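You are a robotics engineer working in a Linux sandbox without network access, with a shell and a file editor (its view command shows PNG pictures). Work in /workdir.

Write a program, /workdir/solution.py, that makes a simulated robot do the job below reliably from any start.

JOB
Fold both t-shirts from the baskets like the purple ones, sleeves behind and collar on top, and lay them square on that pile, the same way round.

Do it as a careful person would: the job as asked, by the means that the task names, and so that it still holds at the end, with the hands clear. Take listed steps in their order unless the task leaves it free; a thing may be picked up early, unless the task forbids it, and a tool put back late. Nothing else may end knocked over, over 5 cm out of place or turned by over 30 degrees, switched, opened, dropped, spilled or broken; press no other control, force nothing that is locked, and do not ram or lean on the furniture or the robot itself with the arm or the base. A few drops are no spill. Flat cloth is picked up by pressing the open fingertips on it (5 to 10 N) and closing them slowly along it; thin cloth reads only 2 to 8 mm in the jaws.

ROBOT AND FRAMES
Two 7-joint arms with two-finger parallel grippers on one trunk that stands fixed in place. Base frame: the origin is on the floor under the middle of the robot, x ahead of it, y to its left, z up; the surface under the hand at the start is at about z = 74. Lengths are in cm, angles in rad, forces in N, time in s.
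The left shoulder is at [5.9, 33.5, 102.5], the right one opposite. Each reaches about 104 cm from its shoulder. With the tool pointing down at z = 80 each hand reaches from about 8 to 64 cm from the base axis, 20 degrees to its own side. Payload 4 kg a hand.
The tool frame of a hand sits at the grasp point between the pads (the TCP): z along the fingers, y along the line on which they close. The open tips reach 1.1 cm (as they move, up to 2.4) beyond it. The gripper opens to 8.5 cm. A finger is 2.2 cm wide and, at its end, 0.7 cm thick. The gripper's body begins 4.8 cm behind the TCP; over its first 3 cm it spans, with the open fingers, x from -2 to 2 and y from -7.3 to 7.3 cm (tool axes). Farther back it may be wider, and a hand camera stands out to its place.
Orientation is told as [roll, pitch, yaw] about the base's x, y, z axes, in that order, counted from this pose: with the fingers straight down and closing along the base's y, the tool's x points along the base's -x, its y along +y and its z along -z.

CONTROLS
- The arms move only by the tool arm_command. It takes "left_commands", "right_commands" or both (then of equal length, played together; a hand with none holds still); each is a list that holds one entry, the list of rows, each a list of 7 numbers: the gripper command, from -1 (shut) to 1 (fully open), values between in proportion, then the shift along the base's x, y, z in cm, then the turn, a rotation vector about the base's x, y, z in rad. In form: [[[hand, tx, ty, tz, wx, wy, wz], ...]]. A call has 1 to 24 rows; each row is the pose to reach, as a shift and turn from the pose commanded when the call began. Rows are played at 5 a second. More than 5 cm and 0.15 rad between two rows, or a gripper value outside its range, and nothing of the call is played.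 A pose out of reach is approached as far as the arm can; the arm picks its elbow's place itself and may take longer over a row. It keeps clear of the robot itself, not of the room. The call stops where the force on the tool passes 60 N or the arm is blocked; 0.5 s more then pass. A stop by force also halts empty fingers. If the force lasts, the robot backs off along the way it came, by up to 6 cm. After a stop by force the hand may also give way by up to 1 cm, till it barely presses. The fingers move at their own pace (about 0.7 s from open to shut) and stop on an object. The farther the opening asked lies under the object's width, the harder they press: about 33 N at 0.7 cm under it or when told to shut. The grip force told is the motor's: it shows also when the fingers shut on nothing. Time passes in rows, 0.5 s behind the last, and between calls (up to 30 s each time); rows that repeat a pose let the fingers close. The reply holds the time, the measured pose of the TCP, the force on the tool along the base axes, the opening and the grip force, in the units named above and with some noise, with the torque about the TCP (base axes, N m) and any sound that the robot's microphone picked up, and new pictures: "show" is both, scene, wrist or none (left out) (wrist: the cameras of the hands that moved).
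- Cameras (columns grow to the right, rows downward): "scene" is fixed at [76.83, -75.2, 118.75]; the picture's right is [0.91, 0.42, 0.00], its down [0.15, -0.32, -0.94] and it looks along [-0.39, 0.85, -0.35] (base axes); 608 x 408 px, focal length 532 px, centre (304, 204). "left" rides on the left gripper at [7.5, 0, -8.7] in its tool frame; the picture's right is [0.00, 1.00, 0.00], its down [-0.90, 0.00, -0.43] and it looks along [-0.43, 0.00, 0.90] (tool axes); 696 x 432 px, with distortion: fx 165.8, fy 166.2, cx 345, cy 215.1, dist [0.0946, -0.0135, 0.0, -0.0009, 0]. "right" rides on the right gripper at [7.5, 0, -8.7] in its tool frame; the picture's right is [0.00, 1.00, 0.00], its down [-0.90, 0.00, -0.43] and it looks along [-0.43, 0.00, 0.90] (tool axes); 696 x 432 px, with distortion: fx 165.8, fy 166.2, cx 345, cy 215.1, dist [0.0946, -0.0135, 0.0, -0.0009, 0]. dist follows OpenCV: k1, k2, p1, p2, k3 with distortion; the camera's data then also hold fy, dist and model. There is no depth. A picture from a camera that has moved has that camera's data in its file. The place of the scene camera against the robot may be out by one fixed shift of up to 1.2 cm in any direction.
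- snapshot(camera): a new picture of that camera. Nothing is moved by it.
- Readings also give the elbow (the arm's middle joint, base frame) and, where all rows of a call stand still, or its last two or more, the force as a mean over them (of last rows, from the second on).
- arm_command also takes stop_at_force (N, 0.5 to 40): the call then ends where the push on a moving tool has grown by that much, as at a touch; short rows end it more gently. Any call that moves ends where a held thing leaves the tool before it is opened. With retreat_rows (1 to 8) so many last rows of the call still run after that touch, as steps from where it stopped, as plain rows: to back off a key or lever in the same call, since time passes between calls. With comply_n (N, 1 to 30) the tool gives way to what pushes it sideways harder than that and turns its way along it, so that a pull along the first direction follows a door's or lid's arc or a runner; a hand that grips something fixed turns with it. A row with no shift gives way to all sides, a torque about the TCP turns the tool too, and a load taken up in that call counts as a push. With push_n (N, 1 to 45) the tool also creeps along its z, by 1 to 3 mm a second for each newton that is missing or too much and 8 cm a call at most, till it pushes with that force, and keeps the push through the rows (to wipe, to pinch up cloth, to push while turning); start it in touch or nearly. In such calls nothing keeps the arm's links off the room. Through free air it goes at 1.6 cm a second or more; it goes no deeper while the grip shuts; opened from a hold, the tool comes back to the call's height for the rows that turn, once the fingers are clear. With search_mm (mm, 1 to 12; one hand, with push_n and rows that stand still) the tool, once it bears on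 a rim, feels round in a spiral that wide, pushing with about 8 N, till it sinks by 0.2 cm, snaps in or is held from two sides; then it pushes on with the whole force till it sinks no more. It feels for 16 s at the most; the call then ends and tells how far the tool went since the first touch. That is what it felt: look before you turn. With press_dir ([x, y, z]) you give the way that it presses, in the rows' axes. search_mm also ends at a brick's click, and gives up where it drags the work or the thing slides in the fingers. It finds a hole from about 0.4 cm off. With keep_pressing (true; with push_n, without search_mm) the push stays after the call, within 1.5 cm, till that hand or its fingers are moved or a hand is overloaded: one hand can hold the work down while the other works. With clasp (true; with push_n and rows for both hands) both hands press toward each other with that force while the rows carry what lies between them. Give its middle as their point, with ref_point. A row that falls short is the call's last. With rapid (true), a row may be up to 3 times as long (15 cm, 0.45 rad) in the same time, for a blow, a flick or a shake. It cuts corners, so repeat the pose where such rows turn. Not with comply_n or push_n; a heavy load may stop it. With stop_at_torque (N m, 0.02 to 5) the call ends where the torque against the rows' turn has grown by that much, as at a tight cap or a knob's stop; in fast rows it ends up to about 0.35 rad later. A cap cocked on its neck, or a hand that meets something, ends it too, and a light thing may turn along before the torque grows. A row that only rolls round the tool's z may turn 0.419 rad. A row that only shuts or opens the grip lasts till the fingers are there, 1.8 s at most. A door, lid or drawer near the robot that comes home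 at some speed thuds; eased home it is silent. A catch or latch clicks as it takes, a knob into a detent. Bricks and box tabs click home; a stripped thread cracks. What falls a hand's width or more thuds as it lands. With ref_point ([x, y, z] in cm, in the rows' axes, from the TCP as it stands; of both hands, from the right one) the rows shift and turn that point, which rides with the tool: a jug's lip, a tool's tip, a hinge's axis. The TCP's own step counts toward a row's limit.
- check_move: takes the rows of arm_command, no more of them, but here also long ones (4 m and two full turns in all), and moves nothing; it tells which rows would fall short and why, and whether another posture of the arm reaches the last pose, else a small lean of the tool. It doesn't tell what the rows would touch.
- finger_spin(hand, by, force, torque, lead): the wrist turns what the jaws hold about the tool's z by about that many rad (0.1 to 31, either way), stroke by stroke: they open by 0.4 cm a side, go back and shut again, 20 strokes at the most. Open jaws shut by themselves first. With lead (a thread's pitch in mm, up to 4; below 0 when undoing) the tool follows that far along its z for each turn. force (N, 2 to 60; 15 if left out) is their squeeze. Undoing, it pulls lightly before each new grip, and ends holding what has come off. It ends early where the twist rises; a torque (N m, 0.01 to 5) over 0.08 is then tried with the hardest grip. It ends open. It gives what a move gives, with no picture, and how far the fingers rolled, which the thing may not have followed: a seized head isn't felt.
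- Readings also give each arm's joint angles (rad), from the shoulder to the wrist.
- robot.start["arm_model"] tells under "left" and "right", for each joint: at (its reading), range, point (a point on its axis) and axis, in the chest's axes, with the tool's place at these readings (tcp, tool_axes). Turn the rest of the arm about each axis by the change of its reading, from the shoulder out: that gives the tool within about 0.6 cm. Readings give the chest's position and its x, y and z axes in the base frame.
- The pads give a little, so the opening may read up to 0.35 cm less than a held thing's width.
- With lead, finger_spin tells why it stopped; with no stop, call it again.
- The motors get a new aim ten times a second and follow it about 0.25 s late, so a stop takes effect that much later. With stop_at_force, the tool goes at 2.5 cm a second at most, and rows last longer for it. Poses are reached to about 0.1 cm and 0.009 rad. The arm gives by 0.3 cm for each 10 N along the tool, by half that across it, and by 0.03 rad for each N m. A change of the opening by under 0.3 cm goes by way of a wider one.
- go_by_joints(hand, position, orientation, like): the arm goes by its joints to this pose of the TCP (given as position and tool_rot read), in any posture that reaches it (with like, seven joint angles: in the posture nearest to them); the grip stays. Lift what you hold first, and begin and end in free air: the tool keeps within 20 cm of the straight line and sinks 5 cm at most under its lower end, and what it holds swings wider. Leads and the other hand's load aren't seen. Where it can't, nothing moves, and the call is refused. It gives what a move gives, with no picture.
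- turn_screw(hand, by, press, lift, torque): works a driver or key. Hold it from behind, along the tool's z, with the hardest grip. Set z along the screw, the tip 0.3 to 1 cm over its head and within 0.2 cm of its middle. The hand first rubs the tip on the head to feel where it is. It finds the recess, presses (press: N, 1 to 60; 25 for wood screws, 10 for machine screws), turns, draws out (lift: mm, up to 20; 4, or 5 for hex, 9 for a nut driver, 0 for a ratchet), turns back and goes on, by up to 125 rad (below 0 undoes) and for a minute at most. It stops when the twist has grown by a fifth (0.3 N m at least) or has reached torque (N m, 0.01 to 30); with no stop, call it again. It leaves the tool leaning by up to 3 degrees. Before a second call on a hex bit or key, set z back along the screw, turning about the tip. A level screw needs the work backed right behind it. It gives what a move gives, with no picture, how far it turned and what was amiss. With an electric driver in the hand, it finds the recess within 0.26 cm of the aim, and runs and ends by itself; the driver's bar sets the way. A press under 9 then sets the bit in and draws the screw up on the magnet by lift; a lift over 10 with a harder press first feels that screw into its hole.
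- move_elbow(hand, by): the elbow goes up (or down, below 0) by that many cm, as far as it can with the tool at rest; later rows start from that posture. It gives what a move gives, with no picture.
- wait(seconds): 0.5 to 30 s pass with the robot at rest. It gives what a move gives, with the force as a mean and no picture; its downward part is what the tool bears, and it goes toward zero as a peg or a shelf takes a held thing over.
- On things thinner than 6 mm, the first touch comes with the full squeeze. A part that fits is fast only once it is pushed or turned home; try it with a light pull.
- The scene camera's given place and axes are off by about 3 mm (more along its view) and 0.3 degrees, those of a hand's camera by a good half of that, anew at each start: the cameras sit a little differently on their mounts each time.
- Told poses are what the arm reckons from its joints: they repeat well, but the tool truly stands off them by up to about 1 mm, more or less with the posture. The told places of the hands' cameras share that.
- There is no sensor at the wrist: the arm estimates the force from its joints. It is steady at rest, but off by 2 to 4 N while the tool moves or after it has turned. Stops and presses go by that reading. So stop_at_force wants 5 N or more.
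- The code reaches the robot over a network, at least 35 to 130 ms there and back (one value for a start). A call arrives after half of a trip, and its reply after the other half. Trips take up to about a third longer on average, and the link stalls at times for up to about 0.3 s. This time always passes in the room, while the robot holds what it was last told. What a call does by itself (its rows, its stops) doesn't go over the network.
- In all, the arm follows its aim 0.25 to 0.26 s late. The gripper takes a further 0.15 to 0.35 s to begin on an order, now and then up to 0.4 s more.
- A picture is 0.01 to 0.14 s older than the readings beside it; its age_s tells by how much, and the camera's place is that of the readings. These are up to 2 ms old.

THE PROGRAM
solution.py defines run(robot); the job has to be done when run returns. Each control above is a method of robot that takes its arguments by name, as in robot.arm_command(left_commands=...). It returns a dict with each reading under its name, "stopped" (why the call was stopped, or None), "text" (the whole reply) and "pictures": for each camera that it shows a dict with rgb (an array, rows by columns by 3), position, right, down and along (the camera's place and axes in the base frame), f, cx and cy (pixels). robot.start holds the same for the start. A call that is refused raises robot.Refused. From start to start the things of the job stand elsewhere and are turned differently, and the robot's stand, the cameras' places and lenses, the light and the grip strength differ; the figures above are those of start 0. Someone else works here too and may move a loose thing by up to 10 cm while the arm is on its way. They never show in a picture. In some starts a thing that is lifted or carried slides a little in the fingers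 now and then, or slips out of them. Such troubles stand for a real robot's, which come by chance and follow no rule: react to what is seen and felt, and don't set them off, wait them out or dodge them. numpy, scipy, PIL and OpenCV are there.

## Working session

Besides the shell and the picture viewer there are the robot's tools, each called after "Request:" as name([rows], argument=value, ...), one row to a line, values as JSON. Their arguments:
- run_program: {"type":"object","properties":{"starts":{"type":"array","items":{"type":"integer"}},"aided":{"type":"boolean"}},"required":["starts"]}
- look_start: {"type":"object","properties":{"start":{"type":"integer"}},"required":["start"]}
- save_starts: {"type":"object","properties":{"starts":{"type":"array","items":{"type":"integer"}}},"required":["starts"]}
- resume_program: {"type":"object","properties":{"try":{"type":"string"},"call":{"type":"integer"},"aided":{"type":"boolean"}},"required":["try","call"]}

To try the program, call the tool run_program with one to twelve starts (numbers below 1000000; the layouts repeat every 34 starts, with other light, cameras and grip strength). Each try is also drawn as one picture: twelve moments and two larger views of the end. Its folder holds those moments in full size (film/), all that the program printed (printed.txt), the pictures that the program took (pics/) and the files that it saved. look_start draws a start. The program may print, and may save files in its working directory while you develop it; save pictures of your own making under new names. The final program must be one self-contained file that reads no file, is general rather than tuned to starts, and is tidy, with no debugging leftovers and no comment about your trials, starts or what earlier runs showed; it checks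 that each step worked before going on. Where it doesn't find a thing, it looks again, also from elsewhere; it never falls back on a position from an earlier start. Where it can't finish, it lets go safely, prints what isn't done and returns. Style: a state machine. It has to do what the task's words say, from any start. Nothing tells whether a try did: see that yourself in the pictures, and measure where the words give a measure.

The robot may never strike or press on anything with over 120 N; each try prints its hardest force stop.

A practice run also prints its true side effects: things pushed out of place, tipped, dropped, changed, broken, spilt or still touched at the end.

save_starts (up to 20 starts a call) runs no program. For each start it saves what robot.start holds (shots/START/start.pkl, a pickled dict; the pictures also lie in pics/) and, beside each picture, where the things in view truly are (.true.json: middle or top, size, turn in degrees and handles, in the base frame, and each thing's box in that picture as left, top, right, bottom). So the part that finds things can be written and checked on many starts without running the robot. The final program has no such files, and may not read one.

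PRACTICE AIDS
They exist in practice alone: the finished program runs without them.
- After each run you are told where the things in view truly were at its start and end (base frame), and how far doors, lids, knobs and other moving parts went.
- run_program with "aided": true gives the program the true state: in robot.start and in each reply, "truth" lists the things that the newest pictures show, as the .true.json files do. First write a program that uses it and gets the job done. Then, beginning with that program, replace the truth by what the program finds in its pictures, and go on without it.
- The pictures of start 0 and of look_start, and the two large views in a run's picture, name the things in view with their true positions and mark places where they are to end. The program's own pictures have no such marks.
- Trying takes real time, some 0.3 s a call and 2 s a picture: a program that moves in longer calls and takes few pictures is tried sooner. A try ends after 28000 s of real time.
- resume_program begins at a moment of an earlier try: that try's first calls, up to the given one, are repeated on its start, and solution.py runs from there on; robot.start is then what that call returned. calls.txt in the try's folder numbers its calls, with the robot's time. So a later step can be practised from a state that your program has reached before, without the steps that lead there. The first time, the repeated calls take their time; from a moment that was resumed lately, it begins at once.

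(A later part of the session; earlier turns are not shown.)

```bash
cd /workdir; sed -n 1,420p src/p3_job.py
```

```text
# ---------------------------------------------------------------- the job

CONE_HEADING, CONE_LENGTH = 142.0, 48.0
FOLDED_WIDTHS, FOLDED_LENGTH = vec(18.4, 16.8), 22.7
PINCH_WIDTH, PINCH_INSET = 3.0, 1.2
SIDE_ALLOWANCE, CROSS_ALLOWANCE = vec(2.1, 0.5), 2.2
PRESS = {"push_n": 7, "press_dir": [0, 0, -1]}


class Job:
    """The states of the job. Each does one step, checks it and returns the next state."""

    def __init__(self, robot):
        self.robot, self.arms = robot, Arms(robot)
        self.front = self.wall = self.table = self.near = self.middle = None
        self.pile = self.pile_home = self.basket_home = self.package = self.top_hue = None
        self.baskets, self.waiting = {}, list(HANDS)
        self.shirt = self.hem = self.body = None
        self.ends, self.face_up = [], False
        self.lays = self.hem_lays = self.misses = self.restarts = 0
        self.fallback, self.pile_fetched = self.survey, False

    # ------------------------------------------------------------ looking

    def note_obstacles(self):
        wall = Box(vec(60, self.wall + 48), 0.0, (300, 100), 300.0)
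        rims = [part for basket in self.baskets.values() for part in basket.walls()]
        self.arms.obstacles = [box for box in [wall, self.pile, self.package] + rims if box]

    def safe_height(self):
        return (self.pile.top if self.pile else PILE_TOP) + 7

    def go_to(self, poses):
        """Takes empty hands to poses in the air."""
        self.arms.move(self.arms.way_to(poses, self.safe_height()))
        for hand in poses:
            self.arms.straighten(hand)

    def parked(self, hand):
        """A pose in which a hand is out of the other's way."""
        y = min(max(self.middle + 42, 45), self.wall - 14) if hand == "left" else min(self.middle - 42, -45)
        return pose((44, y), 106, 0, OPEN)

    def viewpoints(self, places, z):
        """The best poses from which some hands look down on their places, and their cost."""
        return self.arms.choose({hand: view_options(places[hand], z) if hand in places else (self.parked(hand)[None], 0.0) for hand in HANDS})

    def look_at(self, places, z=TABLE):
        self.go_to(self.viewpoints(places, z)[0])
        return self.arms.pictures(places)

    def look_over(self, centre, z=TABLE):
        """Pictures from above a place, by both hands if both get there, else by the nearer one."""
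        places = {hand: centre + vec(0, 11 * SIDE[hand]) for hand in HANDS}
        if self.viewpoints(places, z)[1] > 75:
            places = {min(HANDS, key=lambda hand: length(centre - self.arms.shoulder[hand][:2])): centre}
        return self.look_at(places, z)

    def shirt_in(self, pictures, centre, span, z=TABLE + 0.6):
        """The shirt that is being folded, as far as it shows in these pictures."""
        view = TopView(pictures, z, centre, span)
        for side in self.waiting[1:]:
            view.seen &= ~view.covered_by(self.baskets[side], 0.5)
        if self.top_hue is not None:
            view.rgb[view.covered_by(self.pile, 5.0) & (np.abs(hue(view.rgb) - self.top_hue) < 0.17)] = 0
        return find_shirt(view, self.table, self.baskets.values())

    def see_shirt(self, expected=None):
        """Looks for the shirt where it is expected, then all over the table."""
        work = vec(self.near + 19, self.middle)
        places = [work if expected is None else expected, work, self.baskets[self.waiting[0]].centre, self.pile.centre]
        for place in places:
            shirt = self.shirt_in(self.look_over(place), place + vec(8, 0), (90, 120))
            if shirt and self.pile.distance(shirt.centre) < 0:
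                shirt = self.shirt_in(self.look_over(shirt.centre), shirt.centre, 80, self.pile.top + 1.0)
            elif shirt and length(shirt.centre - place) > 19:
                shirt = self.shirt_in(self.look_over(shirt.centre), shirt.centre, 80)
            if shirt:
                return shirt
        raise Trouble("the shirt was not found")

    def see_basket(self, side):
        known = self.baskets[side]
        for ahead, inward in ((-3, 0), (-10, 14), (8, 14)):
            pictures = self.look_at({side: known.centre + vec(ahead, -SIDE[side] * inward)}, TABLE - 6)
            found = find_basket(pictures, known.centre, 12)
            if found:
                self.baskets[side] = found
                self.note_obstacles()
                return pictures
        raise Trouble("a basket was not found")

    def watching(self, hand, y):
        """A pose from which a hand's camera sees the sides of the pile."""
        shoulder = self.arms.shoulder[hand][:2]
        offset = vec(self.pile.centre[0] - 26, min(y, self.wall - 15)) - shoulder
        xy = shoulder + unit(offset) * np.clip(length(offset), 32, 80)
        sight = self.pile.centre - xy
        return pose(xy, 104, heading(sight), OPEN, unit(sight) * (heading(vec(104 - TABLE, length(sight))) - 12))

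    def see_pile(self):
        for left, right in ((24, -24), (12, -36), (-8, -45)):
            y = self.pile.centre[1]
            self.go_to(self.arms.eased({"left": self.watching("left", y + left), "right": self.watching("right", y + right)}))
            if self.read_pile(self.arms.pictures(), 12, 30):
                return
        raise Trouble("the pile was not found")

    def read_pile(self, pictures, reach, swing):
        found = find_pile(pictures, self.pile, reach, swing)
        self.pile = found or self.pile
        self.note_obstacles()
        return found is not None

    # ------------------------------------------------------------ getting ready

    def survey(self):
        """Finds the table, the wall, the pile and both baskets."""
        first = [self.robot.start["pictures"][hand] for hand in HANDS]
        heaps = find_heaps(first)
        x = min(heap[0] for heap in heaps) - 5 if heaps else self.arms.at["left"][0]
        y = max([heap[1] for heap in heaps] + [self.arms.at["left"][1]]) - 12
        for ahead, apart in ((0, 48), (-10, 40), (10, 55), (20, 40)):
            places = {"left": (x + ahead, y), "right": (x + ahead, y - apart)}
            self.go_to(self.arms.eased({hand: pose(np.maximum(xy, (47, -np.inf)), 110, 0, OPEN, (15, 0)) for hand, xy in places.items()}))
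            pictures = self.arms.pictures()
            if self.read_table(first, pictures):
                self.note_obstacles()
                return self.make_room
        raise Trouble("the pile and the two baskets were not all found")

    def read_table(self, earlier, pictures):
        purple, baskets = find_purple(pictures), find_baskets(pictures)
        if purple is None or baskets is None:
            return False
        pile = find_pile(pictures, Box(purple, 0.0, PILE_SIZE, PILE_TOP), 8, 45)
        front = find_table_edge(earlier + pictures, 0, -1, (0, -80), (min(basket.centre[0] for basket in baskets) - 8, 110))
        wall = find_table_edge(pictures, 1, 1, (0, purple[1] + 9), (130, purple[1] + 45))
        if any(thing is None for thing in (pile, front, wall)):
            return False
        self.pile, self.front, self.wall, self.baskets = pile, front, wall, dict(zip(HANDS, baskets))
        self.table = Box(vec(front + TABLE_DEPTH / 2 - 2, wall - 103), 0.0, (TABLE_DEPTH - 5, 200))
        self.arms.wall, self.near = wall, np.clip(30, front + 2, front + 6)
        self.middle = baskets[0].corners()[:, 1].min() - 24
        return True

    def make_room(self):
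        """Slides the right-hand basket aside, so that a shirt can lie between the two."""
        self.fallback = self.make_room
        if self.basket_home is None:
            self.see_basket("right")
            self.basket_home = self.baskets["right"]
        aside = min(self.basket_home.centre[1], self.middle - 24 - BASKET_SIZE[1] / 2)
        self.slide_basket(replace(self.basket_home, centre=vec(self.front + 15, aside), angle=0.0))
        return self.next_shirt

    def slide_basket(self, goal):
        """Takes the right-hand basket by its inner wall and slides it to a place."""
        arms, hand = self.arms, "right"
        for _ in range(4):
            basket = self.baskets[hand]
            turn = wrap(goal.angle - basket.angle, 180)
            if length(goal.centre - basket.centre) < 1.8 and abs(turn) < 6:
                return
            grip, end = (box.point(0, BASKET_SIZE[1] / 2 - 0.2) for box in (basket, goal))
            arms.obstacles = [box for box in arms.obstacles if basket.distance(box.centre) > 0]
            options = pinch_options(grip, BASKET_TOP - 2.4, basket.angle, 3.6, twist_cost=1000)
            q = arms.choose({hand: arms.suited(hand, options, (end - grip, turn))})[0][hand]
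            arms.move(arms.way_to({hand: changed(q, rise=3.5)}, self.safe_height()))
            arms.move([{hand: q}], stop_at_force=12)
            arms.move([{hand: changed(q, width=0)}])
            if arms.holds(hand):
                q = changed(q, end - grip, turn=turn)
                arms.move([{hand: changed(q, width=0)}], step=2.5)
                self.baskets[hand] = goal
            arms.move([{hand: q}])
            self.see_basket(hand)
        raise Trouble("the basket would not go to its place")

    # ------------------------------------------------------------ handling cloth

    def carry(self, choices, route, step=4.4, careful=False):
        """Pinches the cloth by the best of several sets of options, and takes it along a route."""
        arms = self.arms

        def whole_route(grips):
            above = {hand: changed(q, rise=6.0 if careful else 1.0) for hand, q in grips.items()}
            return [arms.way_to(above, self.safe_height()), route({hand: changed(q, width=0) for hand, q in grips.items()})]

        grips, (approach, path) = arms.plan(choices, whole_route)
        arms.move(approach)
        if careful:
            arms.move([{hand: changed(q, rise=1.0) for hand, q in grips.items()}], stop_at_force=12)
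        arms.move([{hand: arms.at[hand] for hand in grips}], least_rows=3, **PRESS)
        arms.move([{hand: changed(arms.at[hand], width=0) for hand in grips}], **PRESS)
        if not all(arms.holds(hand) for hand in grips):
            self.misses += 1
            self.let_go(grips)
            raise Trouble("the fingers shut on nothing")
        self.misses = 0
        arms.move(path, step)
        if not all(arms.holds(hand) for hand in grips):
            raise Trouble("the cloth slipped out")
        return list(grips)

    def let_go(self, hands, back=(0.0, 0.0)):
        opened = {hand: changed(self.arms.at[hand], width=3.5) for hand in hands}
        clear = {hand: changed(q, back, rise=1.5) for hand, q in opened.items()}
        self.arms.move([opened] * 3 + [clear, self.arms.eased({hand: changed(q, rise=6) for hand, q in clear.items()})])

    def tip_options(self, tip, inset=PINCH_INSET):
        """Ways to pinch a tip of the shirt, closing across the way it points."""
        outward, places = self.shirt.outward(tip), self.shirt.inner_points(1.2)
        rims = [part for basket in self.baskets.values() for part in basket.walls()]
        room = np.min([box.distance(places) for box in rims] + [np.abs(self.pile.distance(places)), places[:, 0] - self.front + 0.8], 0)
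        xy = places[(length(places - tip + (inset + min(self.misses, 4)) * outward) + 10 * np.maximum(2.8 - room, 0)).argmin()]
        in_basket = any(basket.distance(xy) < 0 for basket in self.baskets.values())
        level = self.pile.top if self.pile.distance(xy) < 0 else TABLE + 0.5 * in_basket
        return pinch_options(xy, level, wrap(heading(outward), 180), PINCH_WIDTH, twist_cost=0.5)

    # ------------------------------------------------------------ spreading a shirt

    def next_shirt(self):
        if not self.waiting:
            return self.tidy_up
        self.fallback, self.ends = self.inspect, []
        self.lays = self.hem_lays = self.restarts = 0
        side = self.waiting[0]
        self.shirt = self.shirt_in(self.see_basket(side), self.baskets[side].centre, 50, TABLE + 1.5)
        return self.lay_by_one_end if self.shirt else self.inspect

    def inspect(self):
        """Looks at how the shirt lies and picks the step that brings it nearer to lying flat and face down."""
        self.fallback, self.lays = self.inspect, self.lays + 1
        if self.lays > 45:
            return self.give_up
        self.shirt = self.see_shirt()
        self.hem = find_hem(self.shirt, self.front)
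        if self.hem:
            self.face_up |= self.shirt.shows_print() and self.shirt.span(self.hem)[0] < 7 - SHIRT_LENGTH
            self.body = flat_body(self.shirt, self.hem, 18.3 if self.hem_lays < 3 else 14.0)
            wished = vec(self.near + SHIRT_LENGTH / 2, self.middle)
            if self.body and not self.face_up and abs(self.body.angle) < 9 and length(self.body.centre - wished) < 5:
                return self.fold_sides
            if self.hem_lays < 6:
                return self.lay_by_hem
        self.hem_lays, self.face_up = 0, False
        return self.lay_by_two_ends if self.ends else self.lay_by_one_end

    def hanging_route(self, hand, q, turn):
        """Lifts the shirt by one point till it hangs, and draws it out across the table.

        While the pile stands in the way, the shirt is set down in front of it instead."""
        end = vec(max(self.front + 7, 34), self.middle + 13)
        top = end - CONE_LENGTH * towards(CONE_HEADING)
        if self.pile_fetched:
            top = end = vec(max(self.front + 16, 36), self.middle)
        at = lambda xy, z, share=1.0: {hand: pose(xy, z, q[YAW] + turn * share)}
        lifted = np.maximum(q[:2], (38, -np.inf))
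        wishes = [{hand: changed(q, z=max(q[2], 98))}, at(lifted, 128, 0.2), at((lifted + top) / 2, 128, 0.7), at(top, 124),
                  at(end, TABLE + (7 if self.pile_fetched else 2))]
        return self.arms.through({hand: q}, wishes)

    def lay_by_one_end(self):
        arms, shirt = self.arms, self.shirt
        tips = shirt.tips()
        tip = tips[(length(tips - shirt.centre) - 8 * (tips[:, 0] < self.front + 2) - 0.5 * np.maximum(tips[:, 0] - 85, 0)).argmax()]
        hand = min(HANDS, key=lambda hand: length(tip - arms.shoulder[hand][:2]))
        turn = wrap(CONE_HEADING - heading(shirt.outward(tip)))
        turns = lambda yaw: turn + 360 * np.round((arms.bearing(hand, vec(self.near + 20, self.middle)) - yaw - turn) / 360)
        poses, costs = self.tip_options(tip, 1.6)
        options = arms.windable(hand, (poses, costs), vec(self.near + 20, self.middle), turns(poses[:, YAW]))
        self.go_to({OTHER[hand]: self.parked(OTHER[hand])})
        self.carry([{hand: options}], lambda grips: self.hanging_route(hand, grips[hand], turns(grips[hand][YAW])), careful=True)
        return self.drop_ends([hand], [2])

    def drop_ends(self, hands, credits):
        """Lets go and notes where; a credit tells how often that end of the shirt may yet be taken again."""
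        self.ends = [(self.arms.at[hand][:2], credit) for hand, credit in zip(hands, credits)]
        self.let_go(hands)
        return self.return_pile if self.pile_fetched else self.inspect

    def next_ends(self):
        """The end of the shirt that is taken again, its credit, and the end that hung lowest."""
        tips = self.shirt.tips()
        if len(self.ends) == 1:
            (kept, credit), way = self.ends[0], towards(CONE_HEADING)
            spans = length(tips - kept)
            base = tips[spans > spans.max() - 7]
            lowest = base[(base @ rotated(way, 90.0)).argmax()]
        else:
            (first, _), (second, _) = self.ends
            lowest = tips[np.abs((tips - first) @ rotated(unit(second - first), 90.0)).argmax()]
            kept, credit = max(self.ends, key=lambda end: length(end[0] - lowest) + 30 * (end[1] > 0))
        around = self.shirt.outline[length(self.shirt.outline - kept) < 6]
        if len(around) == 0:
            raise Trouble("the shirt does not lie where it was let go")
        return around[(around @ unit(kept - self.shirt.centre)).argmax()], credit, lowest

    def pair_route(self, grips, turn, stations):
        """Takes two held points along stations (middle, height, distance apart), their line turning at first."""
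        left, right = (grips[hand][:2] for hand in HANDS)
        lifted = {hand: changed(q, rise=12) for hand, q in grips.items()}
        first, z, apart = stations[0]
        halfway = ((left + right) / 4 + first / 2, (z + TABLE + 12) / 2, min(apart, length(left - right)))
        wishes = [lifted]
        for share, (centre, z, apart) in [(0.5, halfway)] + [(1.0, station) for station in stations]:
            half = apart / 2 * towards(heading(left - right) + share * turn)
            wishes.append({hand: changed(q, centre + SIDE[hand] * half - q[:2], z=z, turn=share * turn) for hand, q in grips.items()})
        return wishes

    def lay_by_two_ends(self):
        """Hangs the shirt between an end that was held before and the end that then hung lowest."""
        kept, credit, lowest = self.next_ends()
        points = dict(zip(HANDS, sorted((kept, lowest), key=lambda point: -point[1])))
        apart, turn = length(kept - lowest) - 1.0, wrap(90 - heading(points["left"] - points["right"]))
        self.ends = []
        if apart < 30:
            return self.lay_by_one_end
        at = lambda ahead, z, most=99: (vec(self.near + ahead, self.middle), z, min(apart, most))
        stations = [at(28, 114), at(37, 110), at(20, 93), at(5, 80, 41)]

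        def route(grips):
            wishes = self.pair_route(grips, turn, stations)
            return self.arms.through(grips, wishes[:1] + [{hand: q * UPRIGHT for hand, q in wish.items()} for wish in wishes[1:]])

        ends = {hand: vec(self.near + 20, self.middle + 20 * SIDE[hand]) for hand in HANDS}
        self.carry([{hand: self.arms.windable(hand, self.tip_options(points[hand]), ends[hand], turn) for hand in HANDS}], route, careful=True)
        return self.drop_ends(HANDS, [credit - 1 if points[hand] is kept else 2 for hand in HANDS])

    def lay_by_hem(self):
        """Hangs the shirt from its hem and lays it flat; if the hands would have to cross, a quarter turn comes first."""
        hem, arms = self.hem, self.arms
        turn = wrap(180 * self.face_up - hem.angle)
        crossing = abs(turn) > 112
        way = -1 if self.face_up != crossing else 1
        corners = {hand: hem.point(-PINCH_INSET, way * SIDE[hand] * (hem.size[1] / 2 - PINCH_INSET + 0.3)) for hand in HANDS}
        apart = np.clip(hem.size[1] - 1.0, 27.0, 29.0)
        if crossing:
            turn = wrap(turn + 180) - 90
            stations = [(vec(self.near + 22, self.middle + aside), z, apart) for aside, z in ((14, 119), (15, 105), (-14, TABLE + 1.8))]
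        else:
            profile = ((4, 119), (-1, 117), (10, 106.5), (23, 93.5), (35, 82), (40, 77), (42.5, TABLE + 1.6))
            stations = [(vec(self.near + ahead, self.middle), z, apart) for ahead, z in profile]
        last = {hand: stations[-1][0] + SIDE[hand] * apart / 2 * unit(rotated(corners["left"] - corners["right"], turn)) for hand in HANDS}
        options = {hand: arms.suited(hand, pinch_options(corners[hand], TABLE, wrap(hem.angle, 180), PINCH_WIDTH, twist_cost=0.4),
                                     (last[hand] - corners[hand], turn)) for hand in HANDS}
        self.hem_lays, self.face_up = self.hem_lays + 1, False
        self.carry([options], lambda grips: arms.through(grips, self.pair_route(grips, turn, stations)))
        self.face_up = crossing and way > 0
        return self.drop_ends(HANDS, [2, 2])

    # ------------------------------------------------------------ folding

    def fold(self, points, angle, travels, way, lean, height):
        """Pinches two points and turns the cloth over, each point going its own distance in one direction."""
        arms = self.arms

        def travel_of(q):
            """Jaws that close across the way of the fold leave a loop, which takes up cloth."""
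            loop = np.interp(abs(wrap(q[YAW] + 90 - heading(way), 180)), (8, 52), (0, 4.8))
            return travels[length(np.subtract(points, q[:2])).argmin()] - loop

        def route(grips):
            travel = {hand: travel_of(q) for hand, q in grips.items()}
            ends = arms.eased({hand: pitched(changed(q, way * travel[hand], height), -way, max(lean + q[TILT] @ way, 0))
                               for hand, q in grips.items()})
            arc = lambda hand, turned: changed(grips[hand] + (ends[hand] - grips[hand]) * (1 - np.cos(turned)) / 2,
                                               rise=0.36 * travel[hand] * np.sin(turned))
            return [arms.eased({hand: arc(hand, turned) for hand in HANDS}) for turned in np.pi * np.arange(1, 6) / 6] + [ends]

        choices = [{hand: arms.suited(hand, pinch_options(points[index], TABLE, angle, PINCH_WIDTH), (way * (travels[index] - 3), 0))
                    for hand, index in zip(HANDS, order)} for order in ((0, 1), (1, 0))]
        self.ends = []
        self.let_go(self.carry(choices, route, step=2.5))

    def leeway(self):
        """How far a measure may be off; a little more is let pass with each new beginning."""
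        return min(1.7 + 0.25 * self.restarts, 2.5)

    def fold_sides(self):
        """Folds each side with its sleeve onto the back, a little further at the hem so that it will not show."""
        body, folds = self.body, FOLDED_WIDTHS / 2 + 0.2
        stations = vec(12.0, body.size[0] - 2.5) - body.size[0] / 2
        for side, end in ((1, 1), (-1, 0)):
            reaches = side * self.shirt.extents(body, 0, stations)[end] - PINCH_INSET
            points = [body.point(along, side * reach) for along, reach in zip(stations, reaches)]
            self.fold(points, body.angle, 2 * (reaches - folds) - SIDE_ALLOWANCE, -side * towards(body.angle + 90), 25.0, 1.6)
            self.shirt = self.see_shirt()
            errors = side * self.shirt.extents(body, 0, stations)[end] - folds
            if np.abs(errors).max() > self.leeway() + 0.7:
                self.restarts += 1
                raise Trouble("a side did not fold where it should")
            folds = folds - 0.6 * errors
        return self.fold_across

    def fold_across(self):
        """Folds the lower half onto the upper."""
        strip = self.shirt.rectangle(self.body.angle)
        collar = self.shirt.extents(strip, 1, np.arange(-7.0, 7.1, 2.0))[0].min()
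        along = strip.size[0] / 2 - 1.6
        sides = self.shirt.extents(strip, 0, [along - 1])[:, 0] + vec(1, -1) * PINCH_INSET
        travel = 2 * (along - collar - FOLDED_LENGTH) - CROSS_ALLOWANCE
        self.fold([strip.point(along, across) for across in sides], strip.angle, [travel] * 2, -towards(strip.angle), 35.0, 4.0)
        self.package = Box(strip.point(collar + FOLDED_LENGTH / 2, 0), strip.angle, PILE_SIZE, TABLE + 4.5)
        return self.check_package

    def check_package(self):
        """Checks that the folded shirt lies face down, square and of the pile's size."""
        self.fallback, place = self.check_package, self.package
        shirt = self.shirt_in(self.look_over(place.centre, TABLE - 8), place.centre, 70, TABLE + 1.2)
        if shirt is None or shirt.shows_print():
            return self.start_over
        package = shirt.rectangle(place.angle)
        misfit = np.abs(np.subtract(package.size, PILE_SIZE) + vec(0.9, 0.4)).max()
        if misfit > self.leeway() or shirt.overhang(package) > self.leeway() or abs(wrap(package.angle - place.angle)) > 25:
            return self.start_over
        self.package = replace(package, top=place.top)
```

```bash
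cd /workdir; sed -n 420,630p src/p3_job.py
```

```text
        self.package = replace(package, top=place.top)
        return self.fetch_pile

    def start_over(self):
        """Clears the table for folding the shirt anew: the shirt comes off the pile's way, the pile goes back."""
        self.fallback, self.package, self.ends = self.start_over, None, []
        self.restarts += 1
        self.note_obstacles()
        if not self.pile_fetched:
            return self.inspect
        self.shirt = self.see_shirt()
        in_the_way = self.shirt.outline[:, 0].max() > self.pile.corners()[:, 0].min() - 1
        return self.lay_by_one_end if in_the_way else self.return_pile

    # ------------------------------------------------------------ moving the pile

    def pushing(self, hand, box, along, side, gap, before, stiffness):
        """The best station with one hand's shut fingers against the lowest shirt of the pile and the other watching."""
        xy = box.point(along, side * (PILE_SIZE[1] / 2 + PAD_HALF_WIDTH + gap))
        ahead, inward, twist = combinations(np.arange(0, 67, 3), np.arange(0, 31, 3), np.arange(-120, 121, 15)).T
        tilts = rotated(np.column_stack([ahead, -side * inward]), box.angle)
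        change = 0.5 * length(tilts - before[TILT]) + np.abs(box.angle + twist - before[YAW])
        costs = 0.3 * ahead + np.abs(inward - 15) + 0.2 * np.abs(twist - 80 * side) + stiffness * change
        present, self.pile = self.pile, box
        self.note_obstacles()
        view = self.watching(OTHER[hand], box.centre[1] + 10 * side - 40 * SIDE[hand])
        poses, costs = variations(pose(xy, TABLE + 0.45, box.angle), tilts, twist, costs)
        poses[:, 2] += PAD_HALF_WIDTH * np.sin(np.radians(length(tilts)))
        best = self.arms.choose({hand: (poses, costs), OTHER[hand]: free_options(view)})
        self.pile = present
        self.note_obstacles()
        return best

    def slide_pile(self, goal):
        """Pushes the pile sideways to a place in short strokes, steering by where the push is set."""
        arms, stance = self.arms, None
        for _ in range(16):
            pile = self.pile
            aside = pile.local(goal.centre)[1]
            if abs(aside) < 1.5 or (stance and aside * stance[1] > 0):
                break
            side, stroke = -np.sign(aside), min(abs(aside), 8.0)
            drift = np.clip(pile.local(goal.centre)[0] / max(min(abs(aside), 12), 4), -0.25, 0.25)
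            turn = np.clip(0.8 * (goal.angle - pile.angle), -stroke, stroke)
            along = np.clip(-side * 60 * np.radians(turn) / stroke, -3, 3) - drift * PILE_SIZE[1] / 2
            then = replace(pile, centre=pile.point(drift * stroke, -side * stroke), angle=pile.angle + turn)
            plans = []
            for hand in HANDS:
                in_touch = stance == (hand, side)
                start, cost = self.pushing(hand, pile, along, side, 0.7 if in_touch else 1.3, arms.at[hand], 0.6 if in_touch else 0.05)
                end, more = self.pushing(hand, then, along, side, 0.0, start[hand], 0.6)
                plans.append((cost + more + 150 * (hand == "right"), hand, start, end))
            _, hand, start, end = min(plans, key=lambda plan: plan[0])
            if stance != (hand, side):
                self.leave_pile(stance)
                arms.move(arms.way_to({**start, hand: changed(start[hand], z=pile.top + 1)}, self.safe_height()))
                arms.move([start], stop_at_force=12)
            stance = hand, side
            arms.move([start, end], step=2.0, stop_at_force=25)
            self.pile = then
            if not self.read_pile(arms.pictures(), 4, 15):
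                self.leave_pile(stance)
                stance = None
                self.see_pile()
        self.leave_pile(stance)

    def leave_pile(self, stance):
        if stance:
            hand, side = stance
            clear = {hand: changed(self.arms.at[hand], 1.2 * side * towards(self.pile.angle + 90))}
            self.arms.move([clear, self.arms.lifted(clear, self.safe_height())])

    def fetch_pile(self):
        """Slides the pile toward the middle, no further than both hands need to lay the shirt on it."""
        self.see_pile()
        self.pile_home = self.pile_home or self.pile
        for _ in range(3):
            places = [replace(self.pile_home, centre=vec(self.pile_home.centre[0], self.pile.centre[1] - shift)) for shift in range(0, 70, 3)]
            if self.stacking(self.pile)[0] < 25:
                return self.stack
            goal = next((place for place in places if self.stacking(place)[0] < 14), None) or min(places, key=lambda place: self.stacking(place)[0])
            self.pile_fetched = True
            self.slide_pile(replace(goal, centre=goal.centre - vec(0, 1.5)))
            self.see_pile()
        return self.stack

    def return_pile(self):
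        """Slides the pile back; while a shirt is still to come, it leaves room for a hand by the wall."""
        self.fallback, home = self.return_pile, self.pile_home
        goal = replace(home, centre=np.minimum(home.centre, (np.inf, self.wall - 22))) if self.waiting else home
        for _ in range(3):
            self.see_pile()
            if abs(self.pile.centre[1] - goal.centre[1]) < 2.0:
                self.pile_fetched = False
                return self.inspect if self.lays else self.next_shirt
            self.slide_pile(goal)
        raise Trouble("the pile would not go back to its place")

    # ------------------------------------------------------------ stacking

    def over_pile(self, pile, hand, along, z, lean, pitch):
        """A hand that holds a corner of the package's fold, camera outward, at a place along the pile."""
        q = pose(pile.point(along, SIDE[hand] * (self.package.size[1] / 2 - 2.3)), z, pile.angle + 90 * SIDE[hand], 0,
                 -SIDE[hand] * lean * towards(pile.angle + 90))
        return pitched(q, towards(pile.angle), pitch)

    def stacking(self, pile, beyond=-0.5):
        """The cost of laying the package on a pile from that far beyond its edge, with the best leans and pitch."""
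        arms, span = self.arms, self.package.size[0]
        present, self.pile = self.pile, pile
        self.note_obstacles()
        leans, pitches = np.arange(-35, 46, 5), np.arange(55, 96, 10)
        costs, balls, best_pitch = {}, {}, {}
        for hand in HANDS:
            high = np.array([self.over_pile(pile, hand, span / 2 + beyond, pile.top + span, lean, pitch) for lean in leans for pitch in pitches])
            low = np.array([self.over_pile(pile, hand, 2 - span / 2, pile.top + 3.5, lean, 55) for lean in leans])
            high_costs = arms.hindrance(hand, high)[1].reshape(len(leans), -1) + 0.1 * (pitches - 55)
            balls[hand], low_costs = arms.hindrance(hand, low)
            askew = np.abs(heading(low[:, TILT]) - arms.bearing(hand, low) - 3)
            costs[hand], best_pitch[hand] = high_costs.min(1) + low_costs + 0.3 * askew, pitches[high_costs.argmin(1)]
        total = costs["left"][:, None] + costs["right"] + np.array([arms.crowding(balls["right"], one) for one in balls["left"]])
        picked = dict(zip(HANDS, np.unravel_index(total.argmin(), total.shape)))
        self.pile = present
        self.note_obstacles()
        return total.min(), {hand: (leans[index], best_pitch[hand][index]) for hand, index in picked.items()}

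    def stack(self):
        """Lifts the package by its fold and lays it on the pile, collar first, which turns it face up."""
        arms, pile, package = self.arms, self.pile, self.package
        beyond = min((2.5, 1.5, 0.5, -0.5), key=lambda beyond: self.stacking(pile, beyond)[0] - 4 * beyond)
        (span, width), stance, options = package.size, self.stacking(pile, beyond)[1], {}
        for hand in HANDS:
            xy = package.point(span / 2 - 1.3, SIDE[hand] * (width / 2 - 2.3))
            poses, costs = pinch_options(xy, TABLE + 0.4, package.angle + 90 * SIDE[hand], 4.5, -stance[hand][0], 2.0)
            options[hand] = poses, costs + 100 * (np.abs(poses[:, YAW] - package.angle - 90 * SIDE[hand]) > 90)
        over = lambda along, rise, share: {hand: self.over_pile(pile, hand, along, pile.top + rise, lean, 55 + share * (pitch - 55))
                                           for hand, (lean, pitch) in stance.items()}
        lay = [over(span / 2 + beyond, span + 3, 1), over(span / 2 + beyond, span - 3, 1), over(beyond / 2, span / 2, 0.5),
               over(4.3 - span / 2, 4.2, 0), over(1.6 - span / 2, 2.0, 0)]

        def route(grips):
            lifts = [{hand: changed(q, -back * towards(package.angle), rise) for hand, q in grips.items()} for back, rise in ((2, 8), (7, 18))]
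            raised = {hand: changed(q, z=pile.top + span + 3) for hand, q in lifts[-1].items()}
            return arms.through(grips, lifts + [raised, lay[0]])[:-1] + lay

        self.fallback = self.check_stack
        arms.obstacles = [box for box in arms.obstacles if box is not package]
        self.let_go(self.carry([options], route, step=3.0), -2.5 * towards(pile.angle))
        return self.check_stack

    def check_stack(self):
        """Checks that the shirt lies face up and square on the pile, within its edges."""
        pile = self.pile
        shirt = self.shirt_in(self.look_over(pile.centre, pile.top - 8), pile.centre, 70, pile.top + 1.0)
        if shirt is None or pile.distance(shirt.centre) > 0:
            return self.check_package
        laid = shirt.rectangle(pile.angle)
        off_edges = np.abs(np.abs(pile.local(laid.corners())) - np.divide(PILE_SIZE, 2)).max()
        off_size = np.abs(np.subtract(laid.size, PILE_SIZE)).max()
        if not shirt.shows_print() or max(off_edges - 0.5, off_size, shirt.overhang(laid) + 0.5) > self.leeway() + 0.8:
            return self.start_over
        self.pile, self.package = replace(pile, top=pile.top + FOLDED_HEIGHT), None
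        self.top_hue, self.lays = np.median(hue(shirt.colours())), 0
        self.waiting.pop(0)
        self.note_obstacles()
        return self.return_pile if self.pile_fetched else self.next_shirt

    # ------------------------------------------------------------ ending, and mending what went wrong

    def tidy_up(self):
        self.fallback = self.tidy_up
        self.see_basket("right")
        self.slide_basket(self.basket_home)
        self.go_to({hand: self.parked(hand) for hand in HANDS})
        print("Both shirts lie folded on the pile.")

    def recover(self):
        """Puts down what is held and goes back to the last state that begins with a look."""
        arms = self.arms
        holding = [hand for hand in HANDS if arms.holds(hand)]
        self.ends = []
        if not holding or self.fallback in (self.make_room, self.tidy_up):
            self.let_go(HANDS)
            return self.fallback
        hand, self.package = holding[0], None
        self.let_go([OTHER[hand]])
        self.go_to({OTHER[hand]: self.parked(OTHER[hand])})
        self.fallback = self.start_over
        arms.move(self.hanging_route(hand, arms.at[hand], 0.0))
        return self.drop_ends([hand], [2])

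    def give_up(self):
        self.let_go(HANDS)
        print(f"Not done: {len(self.waiting)} of the 2 shirts do not lie folded on the pile.")


def run(robot):
    job = Job(robot)
    state, troubles = job.survey, 0
    while state:
        try:
            state = state()
        except (Trouble, robot.Refused) as trouble:
            print(f"{state.__name__}: {trouble}")
            troubles += 1
            state = job.recover if troubles < 25 else job.give_up if troubles == 25 else None
```

```bash
cd /workdir; cat src/p2_arms.py
```

```text
# ---------------------------------------------------------------- hand poses
# A pose is a row of seven numbers: the place of the shut fingertips (3), the way and angle by which the
# fingers point away from straight down (2), the yaw, and the opening. At yaw 0 the camera is on the
# side away from the robot and the jaws close along y.

PLACE, TILT, YAW, WIDTH = slice(0, 3), slice(3, 5), 5, 6
UPRIGHT = np.array([1, 1, 1, 0, 0, 1, 1])
OPEN, TIP_BEYOND_TCP, PAD_HALF_WIDTH = 8.5, 2.4, 1.1
UPPER_ARM, FOREARM, WRIST_TO_TIP, ELBOW_ROOM = 42.1, 31.4, 33.4, 8.5
CAMERA = vec(7.5, 0, -11.1)
DOWN, TOLD_ZERO = np.diag([1.0, -1.0, -1.0]), np.diag([-1.0, 1.0, -1.0])

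# Balls that fill a hand: toward the camera, sideways, share of the opening added to that, behind the tip, radius.
FINGER_BALLS = np.array([(0, 0.3, 0.5, 0.9, 0.8), (0, 0.6, 0.5, 3.0, 1.1), (1.1, 0.8, 0.5, 4.8, 0.9),
                         (-1.1, 0.8, 0.5, 4.8, 0.9), (0, 2.5, 0.5, 5.2, 0.8), (0, 4.0, 0.35, 7.0, 0.8),
                         (0, 5.4, 0.12, 8.8, 0.9)])
BODY_BALLS = np.array([(0, 0, 0, 13.0, 3.8), (0, 0, 0, 19.0, 4.2), (0, 0, 0, 26.0, 4.7),
                       (0, 0, 0, WRIST_TO_TIP, 4.9), (7.5, 0, 0, 11.8, 2.4)])
HAND_BALLS = np.vstack([FINGER_BALLS, FINGER_BALLS * (1, -1, -1, 1, 1), BODY_BALLS])
BALL_RADII = np.concatenate([HAND_BALLS[:, 4], np.full(7, 4.9)])
BULKY, ELBOW = np.r_[6, 13:len(BALL_RADII)], len(HAND_BALLS) + 3


def pose(xy, z, yaw=0.0, width=0.0, tilt=(0.0, 0.0)):
    return vec(xy[0], xy[1], z, tilt[0], tilt[1], yaw, width)


def changed(q, shift=(0.0, 0.0), rise=0.0, z=None, width=None, turn=0.0):
    q = q + vec(*shift, rise, 0, 0, turn, 0)
    q[..., TILT] = rotated(q[..., TILT], turn)
    q[..., 2] = q[..., 2] if z is None else z
    q[..., WIDTH] = q[..., WIDTH] if width is None else width
    return q


def swing(tilt):
    return Rotation.from_rotvec(np.stack([tilt[..., 1], -tilt[..., 0], 0 * tilt[..., 0]], -1), degrees=True)


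def tool_axes(q):
    spin = Rotation.from_rotvec(q[..., YAW, None] * vec(0, 0, 1), degrees=True)
    return (swing(q[..., TILT]) * spin).as_matrix() @ DOWN


def oriented(q, axes):
    """The pose with these tool axes, its yaw kept within half a turn of what it was."""
    along = axes[:, 2]
    tilt = unit(along[:2]) * np.degrees(np.arctan2(length(along[:2]), -along[2]))
    yaw = heading(swing(tilt).inv().apply(axes[:, 0]))
    return pose(q, q[2], q[YAW] + wrap(yaw - q[YAW]), q[WIDTH], tilt)


def pitched(q, way, angle):
    """The pose swung about a level axis so that the fingers point further toward a direction."""
    return oriented(q, swing(way * angle).as_matrix() @ tool_axes(q))


def variations(q, tilts, turns, costs):
    poses = np.tile(q, (len(tilts), 1))
    poses[:, TILT] += tilts
    poses[:, YAW] += turns
    return poses, costs


def free_options(q):
    """Ways to have the fingertips at a place in the air, and how far each strays from the wished pose."""
    angle, way, turn = combinations(np.r_[0:30:3, 30:110:5], np.arange(0, 360, 15), (0, -25, 25, -50, 50)).T
    return variations(q, angle[:, None] * towards(way), turn, angle + 1.2 * np.abs(turn))


def pinch_options(xy, z, yaw, width, lean=0.0, twist_cost=0.8):
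    """Ways to stand on a place with the jaws level; lean is the wished tilt toward yaw."""
    twist, flip, extra, askew = combinations(np.arange(-90, 91, 10), (0, 180, -180), np.arange(-63, 64, 3), (0, -6, 6)).T
    tilts = extra[:, None] * towards(yaw + twist) + askew[:, None] * towards(yaw + twist + 90)
    costs = np.abs(extra - lean) + twist_cost * np.abs(twist) + 2.5 * np.abs(askew) + 0.06 * np.abs(yaw + flip)
    poses, costs = variations(pose(xy, z, yaw, width), tilts, twist + flip, costs)
    poses[:, 2] += PAD_HALF_WIDTH * np.sin(np.radians(length(tilts)))
    return poses, costs


def view_options(xy, z, height=47.0):
    """Ways to have a hand's camera look down on a place, with the place clear of the fingers in the picture."""
    ahead, aside, lower = combinations(np.arange(-12, 61, 4), np.arange(-40, 41, 5), (0, 6, 12)).T
    slant = np.column_stack([ahead, aside])
    poses, costs = variations(pose(xy, z + height, 0, OPEN, (9, 0)), slant, 0, length(slant) + 1.2 * lower)
    poses[:, :2] -= ((height - lower) * np.tan(np.radians(length(slant))))[:, None] * unit(slant)
    poses[:, PLACE] -= tool_axes(poses) @ CAMERA + lower[:, None] * vec(0, 0, 1)
    return poses, costs


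def foresee_elbow(model, joints, rows):
    """The elbow's place in the chest's axes after each of some rows, as the arm follows them by least joint motion."""
    points, axes, places, first = np.array(model["point"]), unit(np.array(model["axis"])), [], None
    for row in np.repeat(rows, 3, 0):
        turn, shift, chain = np.eye(3), np.zeros(3), []
        for point, axis, spin in zip(points, axes, Rotation.from_rotvec(axes * (joints - model["at"])[:, None]).as_matrix()):
            chain.append((turn @ point + shift, turn @ axis))
            turn, shift = turn @ spin, shift + turn @ (point - spin @ point)
        (pivots, hinges), tcp = np.swapaxes(chain, 0, 1), turn @ model["tcp"] + shift
        first = first or (tcp, turn)
        twist = Rotation.from_rotvec(row[4:]) * Rotation.from_matrix(first[1] @ turn.T)
        jacobian = np.vstack([np.cross(hinges, tcp - pivots).T, 30 * hinges.T])
        error = np.concatenate([first[0] + row[1:4] - tcp, 30 * twist.as_rotvec()])
        joints = joints + jacobian.T @ np.linalg.solve(jacobian @ jacobian.T + 0.5 * np.eye(6), error)
        places.append(pivots[3])
    return np.array(places[2::3])


class Arms:
    """Chooses poses that are within reach and clear of things, and moves the hands through them."""

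    def __init__(self, robot):
        self.robot, start = robot, robot.start
        chest = vec(*start["chest position"])
        self.shoulder = {hand: chest + start["arm_model"][hand]["point"][1] for hand in HANDS}
        self.trunk = [Box(chest[:2], 0.0, (6, 6), 300.0)] + [Box(at[:2], 0.0, (11, 11), at[2] + 6) for at in self.shoulder.values()]
        self.wall, self.obstacles, self.at = np.inf, [], {hand: pose((0, 0), 0, width=OPEN) for hand in HANDS}
        self.read(start)

    def bearing(self, hand, point):
        return heading(point[..., :2] - self.shoulder[hand][:2])

    def read(self, reply):
        """Takes the poses from a reply; the wrist's joints tell how far each hand is wound round."""
        self.reply = reply
        for hand in HANDS:
            axes = Rotation.from_euler("xyz", reply[hand + "_tool_rot"]).as_matrix() @ TOLD_ZERO
            tip = reply[hand + "_position"] + TIP_BEYOND_TCP * axes[:, 2]
            twist, bend, roll = reply[hand + "_joint angles"][4:]
            yaw = self.bearing(hand, tip) - SIDE[hand] * np.degrees(roll + twist * np.cos(bend))
            self.at[hand] = oriented(pose(tip, tip[2], yaw, self.at[hand][WIDTH]), axes)

    def holds(self, hand):
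        return self.at[hand][WIDTH] == 0 and self.reply[hand + "_gripper_width"] > 0.08

    def posture(self, hand, poses):
        """For each pose: the centres of the balls that fill the arm, elbow up, and how far it overstrains it."""
        axes, shoulder = tool_axes(poses), self.shoulder[hand]
        ahead, aside, share, behind = HAND_BALLS[:, :4].T
        local = np.stack(np.broadcast_arrays(ahead, aside + share * poses[:, WIDTH, None], -behind), -1)
        balls = poses[:, None, PLACE] + local @ axes.transpose(0, 2, 1)
        wrist = poses[:, PLACE] - WRIST_TO_TIP * axes[..., 2] - shoulder
        span, out = length(wrist), length(wrist[:, :2])
        cosine = (span ** 2 + UPPER_ARM ** 2 - FOREARM ** 2) / (2 * span * UPPER_ARM)
        slope = np.arctan2(wrist[:, 2], out) + np.arccos(np.clip(cosine, -1, 1))
        elbow = UPPER_ARM * np.column_stack([np.cos(slope)[:, None] * unit(wrist[:, :2]), np.sin(slope)])
        links = [elbow * part for part in (0.4, 0.6, 0.8, 1.0)] + [elbow + (wrist - elbow) * part for part in (0.25, 0.5, 0.75)]
        bend = np.arccos(np.clip((unit(wrist - elbow) * axes[..., 2]).sum(-1), -1, 1))
        roll = np.abs(poses[:, YAW] - self.bearing(hand, poses))
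        excess = [span - 71.3, 0.02 * (span - 66.0), 32.0 - span, 6 * (slope - 1.43), 30 * (bend - 1.85), 0.2 * (roll - 150)]
        return np.concatenate([balls, shoulder + np.stack(links, 1)], 1), np.maximum(excess, 0).sum(0)

    def hindrance(self, hand, poses):
        balls, strain = self.posture(hand, poses)
        clearance = (balls[..., 2] - BALL_RADII - TABLE + 0.9).clip(max=1.0)
        for box in self.trunk + self.obstacles:
            near = box.distance(balls[0, 0, :2]) < 45
            clearance = np.minimum(clearance, box.distance(balls) - BALL_RADII) if near else clearance
        return balls, 50 * strain + (10 * (1.0 - clearance) + 30 * np.maximum(-clearance, 0)).sum(-1)

    @staticmethod
    def crowding(balls, others):
        gaps = length(balls[:, BULKY, None] - others[BULKY]) - BALL_RADII[BULKY, None] - BALL_RADII[BULKY]
        least = gaps.min((1, 2))
        return 6 * np.maximum(6.0 - least, 0) + 40 * np.maximum(3.0 - least, 0)

    def choose(self, options, others=None):
        """The best of each hand's (poses, costs), and what they cost together."""
        balls, costs, picked = {}, {}, {}
        for hand in HANDS:
            poses, wish = options.get(hand, ((others or self.at)[hand][None], 0.0))
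            balls[hand], hindrance = self.hindrance(hand, poses)
            costs[hand] = wish + hindrance * (hand in options)
            picked[hand] = costs[hand].argmin()
        for share in (0.3, 1.0, 1.0):
            for hand in options:
                worthy = np.argsort(costs[hand])[:1200]
                crowding = self.crowding(balls[hand][worthy], balls[OTHER[hand]][picked[OTHER[hand]]])
                picked[hand] = worthy[(costs[hand][worthy] + share * crowding).argmin()]
        total = sum(costs[hand][picked[hand]] for hand in HANDS)
        total += self.crowding(balls["left"][[picked["left"]]], balls["right"][picked["right"]])[0]
        return {hand: options[hand][0][picked[hand]] for hand in options}, total

    def eased(self, wishes):
        """Poses in the air, tilted and turned from the wished ones only as far as reach and room demand."""
        poses, cost = self.choose({hand: (q[None], 0.0) for hand, q in wishes.items()})
        return poses if cost < 3 else self.choose({hand: free_options(q) for hand, q in wishes.items()})[0]

    def row(self, hand, q):
        (old, new), axes = (self.at[hand], q), tool_axes(np.array([self.at[hand], q]))
        shift = new[PLACE] - old[PLACE] - TIP_BEYOND_TCP * (axes[1, :, 2] - axes[0, :, 2])
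        turn = Rotation.from_matrix(axes[1] @ axes[0].T).as_rotvec()
        return [float(value) for value in (np.clip(2 * q[WIDTH] / OPEN - 1, -1, 1), *shift, *turn)]

    def commands(self, stations):
        return {hand + "_commands": [[self.row(hand, station[hand]) for station in stations]] for hand in stations[0]}

    def rows_along(self, path, step, turn_step, least):
        """The stations of a path cut into rows; each comes with the number of stations passed by then."""
        rows, here = [], self.at
        for index, there in enumerate(path):
            count = least
            for hand in there:
                turns = Rotation.from_matrix(tool_axes(np.linspace(here[hand], there[hand], 7)))
                turn = 6 * (turns[1:] * turns[:-1].inv()).magnitude().max()
                count = max(count, int(np.ceil(max(length(there[hand][PLACE] - here[hand][PLACE]) / step, turn / turn_step))))
            for k in range(1, count + 1):
                rows.append(({hand: here[hand] + (q - here[hand]) * k / count for hand, q in there.items()}, index + (k == count)))
            here = there
        return rows

    def rows_clear_of_wall(self, stations):
        """How many of these rows can be played before the left elbow comes too near the wall."""
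        if "left" not in stations[0]:
            return len(stations)
        rows = np.array([self.row("left", station["left"]) for station in stations])
        elbows = foresee_elbow(self.robot.start["arm_model"]["left"], np.array(self.reply["left_joint angles"]), rows)
        too_near = elbows[:, 1] > max(self.wall - ELBOW_ROOM, self.reply["left_elbow"][1] + 0.6)
        return too_near.argmax() if too_near.any() else len(stations)

    def move(self, path, step=4.4, least_rows=1, **options):
        """Moves through a list of stations, each a pose for the same hand or hands."""
        while path:
            stations, passed = zip(*self.rows_along(path, step, 0.14, least_rows)[:24])
            count = self.rows_clear_of_wall(stations)
            if count < min(len(stations), 3):
                self.read(self.robot.move_elbow(hand="left", by=15))
                count = self.rows_clear_of_wall(stations)
            if count == 0:
                raise Trouble("the left elbow would meet the wall")
            reply, last = self.robot.arm_command(**self.commands(stations[:count]), show="none", **options), stations[count - 1]
            self.at.update({hand: q.copy() for hand, q in last.items()})
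            self.read(reply)
            if reply["stopped"]:
                raise Trouble(reply["stopped"])
            if max(length(self.at[hand][PLACE] - q[PLACE]) for hand, q in last.items()) > (6.0 if "push_n" in options else 1.5):
                raise Trouble("a hand fell short of its pose")
            path = path[passed[count - 1]:]

    def can_follow(self, path):
        stations = [station for station, _ in self.rows_along(path, 100.0, 1.5, 1)][:24]
        try:
            return "short" not in self.robot.check_move(**self.commands(stations))["text"]
        except self.robot.Refused:
            return True

    def plan(self, choices, route):
        """Of several sets of options, the best poses for which the robot can follow the route; and its paths."""
        ranked, first = [self.choose(options) for options in choices], None
        for _ in range(6):
            index = int(np.argmin([cost for _, cost in ranked]))
            picked = ranked[index][0]
            paths = route(picked)
            first = first or (picked, paths)
            if self.can_follow(sum(paths, [])):
                return picked, paths
            choices[index] = {hand: (poses, costs + 80 * (length(poses[:, 3:6] - picked[hand][3:6]) < 16))
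                              for hand, (poses, costs) in choices[index].items()}
            ranked[index] = self.choose(choices[index])
        return first

    def suited(self, hand, options, *moves):
        """Options, charged also for how they would fare after each of some moves (shift, turn)."""
        poses, costs = options
        worthy = np.argsort(costs + self.hindrance(hand, poses)[1])[:2500]
        poses, costs = poses[worthy], costs[worthy]
        return poses, costs + sum(self.hindrance(hand, changed(poses, shift, turn=turn))[1] for shift, turn in moves)

    def windable(self, hand, options, xy, turn):
        """Options, charged where the wrist could not go on to turn that far on the way to a place."""
        poses, costs = options
        return poses, costs + 5 * np.maximum(np.abs(poses[:, YAW] + turn - self.bearing(hand, xy)) - 125, 0)

    def lifted(self, poses, height):
        return self.eased({hand: changed(q, z=max(q[2], height)) for hand, q in poses.items()})

    def through(self, start, wishes):
        """A path in the air from a station through wished ones, eased at every 14 cm or 40 degrees."""
        path = [start]
        for wish in wishes:
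            here, there = path[-1], self.eased(wish)
            legs = max(np.ceil(max(length((q - here[hand])[PLACE]) / 14, length((q - here[hand])[3:6]) / 40)) for hand, q in there.items())
            path += [self.eased({hand: here[hand] + (q - here[hand]) * k / legs for hand, q in there.items()}) for k in range(1, int(legs))]
            path.append(there)
        return path[1:]

    def way_to(self, goals, height):
        """A path from where the hands are to their goals, by way of a safe height."""
        lifted = lambda poses: {hand: changed(poses[hand], z=max(poses[hand][2], height)) for hand in goals}
        low = lambda poses: min(poses[hand][2] for hand in goals) < height - 1
        return self.through(self.at, [lifted(self.at)] * int(low(self.at)) + [lifted(goals)]) + [goals] * int(low(goals))

    def straighten(self, hand):
        """Brings back up an elbow that has drifted to the side."""
        q = self.at[hand]
        elbow = self.posture(hand, q[None])[0][0, ELBOW]
        if length(elbow - self.reply[hand + "_elbow"]) > 4.0 or abs(self.reply[hand + "_joint angles"][2]) > 0.7:
            way = self.bearing(hand, q[PLACE] - WRIST_TO_TIP * tool_axes(q)[:, 2])
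            like = np.radians([-SIDE[hand] * way, 30, 0, 85, 0, 70, SIDE[hand] * wrap(way - q[YAW])])
            self.read(self.robot.go_by_joints(hand=hand, position=self.reply[hand + "_position"],
                                              orientation=self.reply[hand + "_tool_rot"], like=like.tolist()))

    def pictures(self, hands=HANDS):
        return [self.robot.snapshot(camera=hand)["pictures"][hand] for hand in hands]
```

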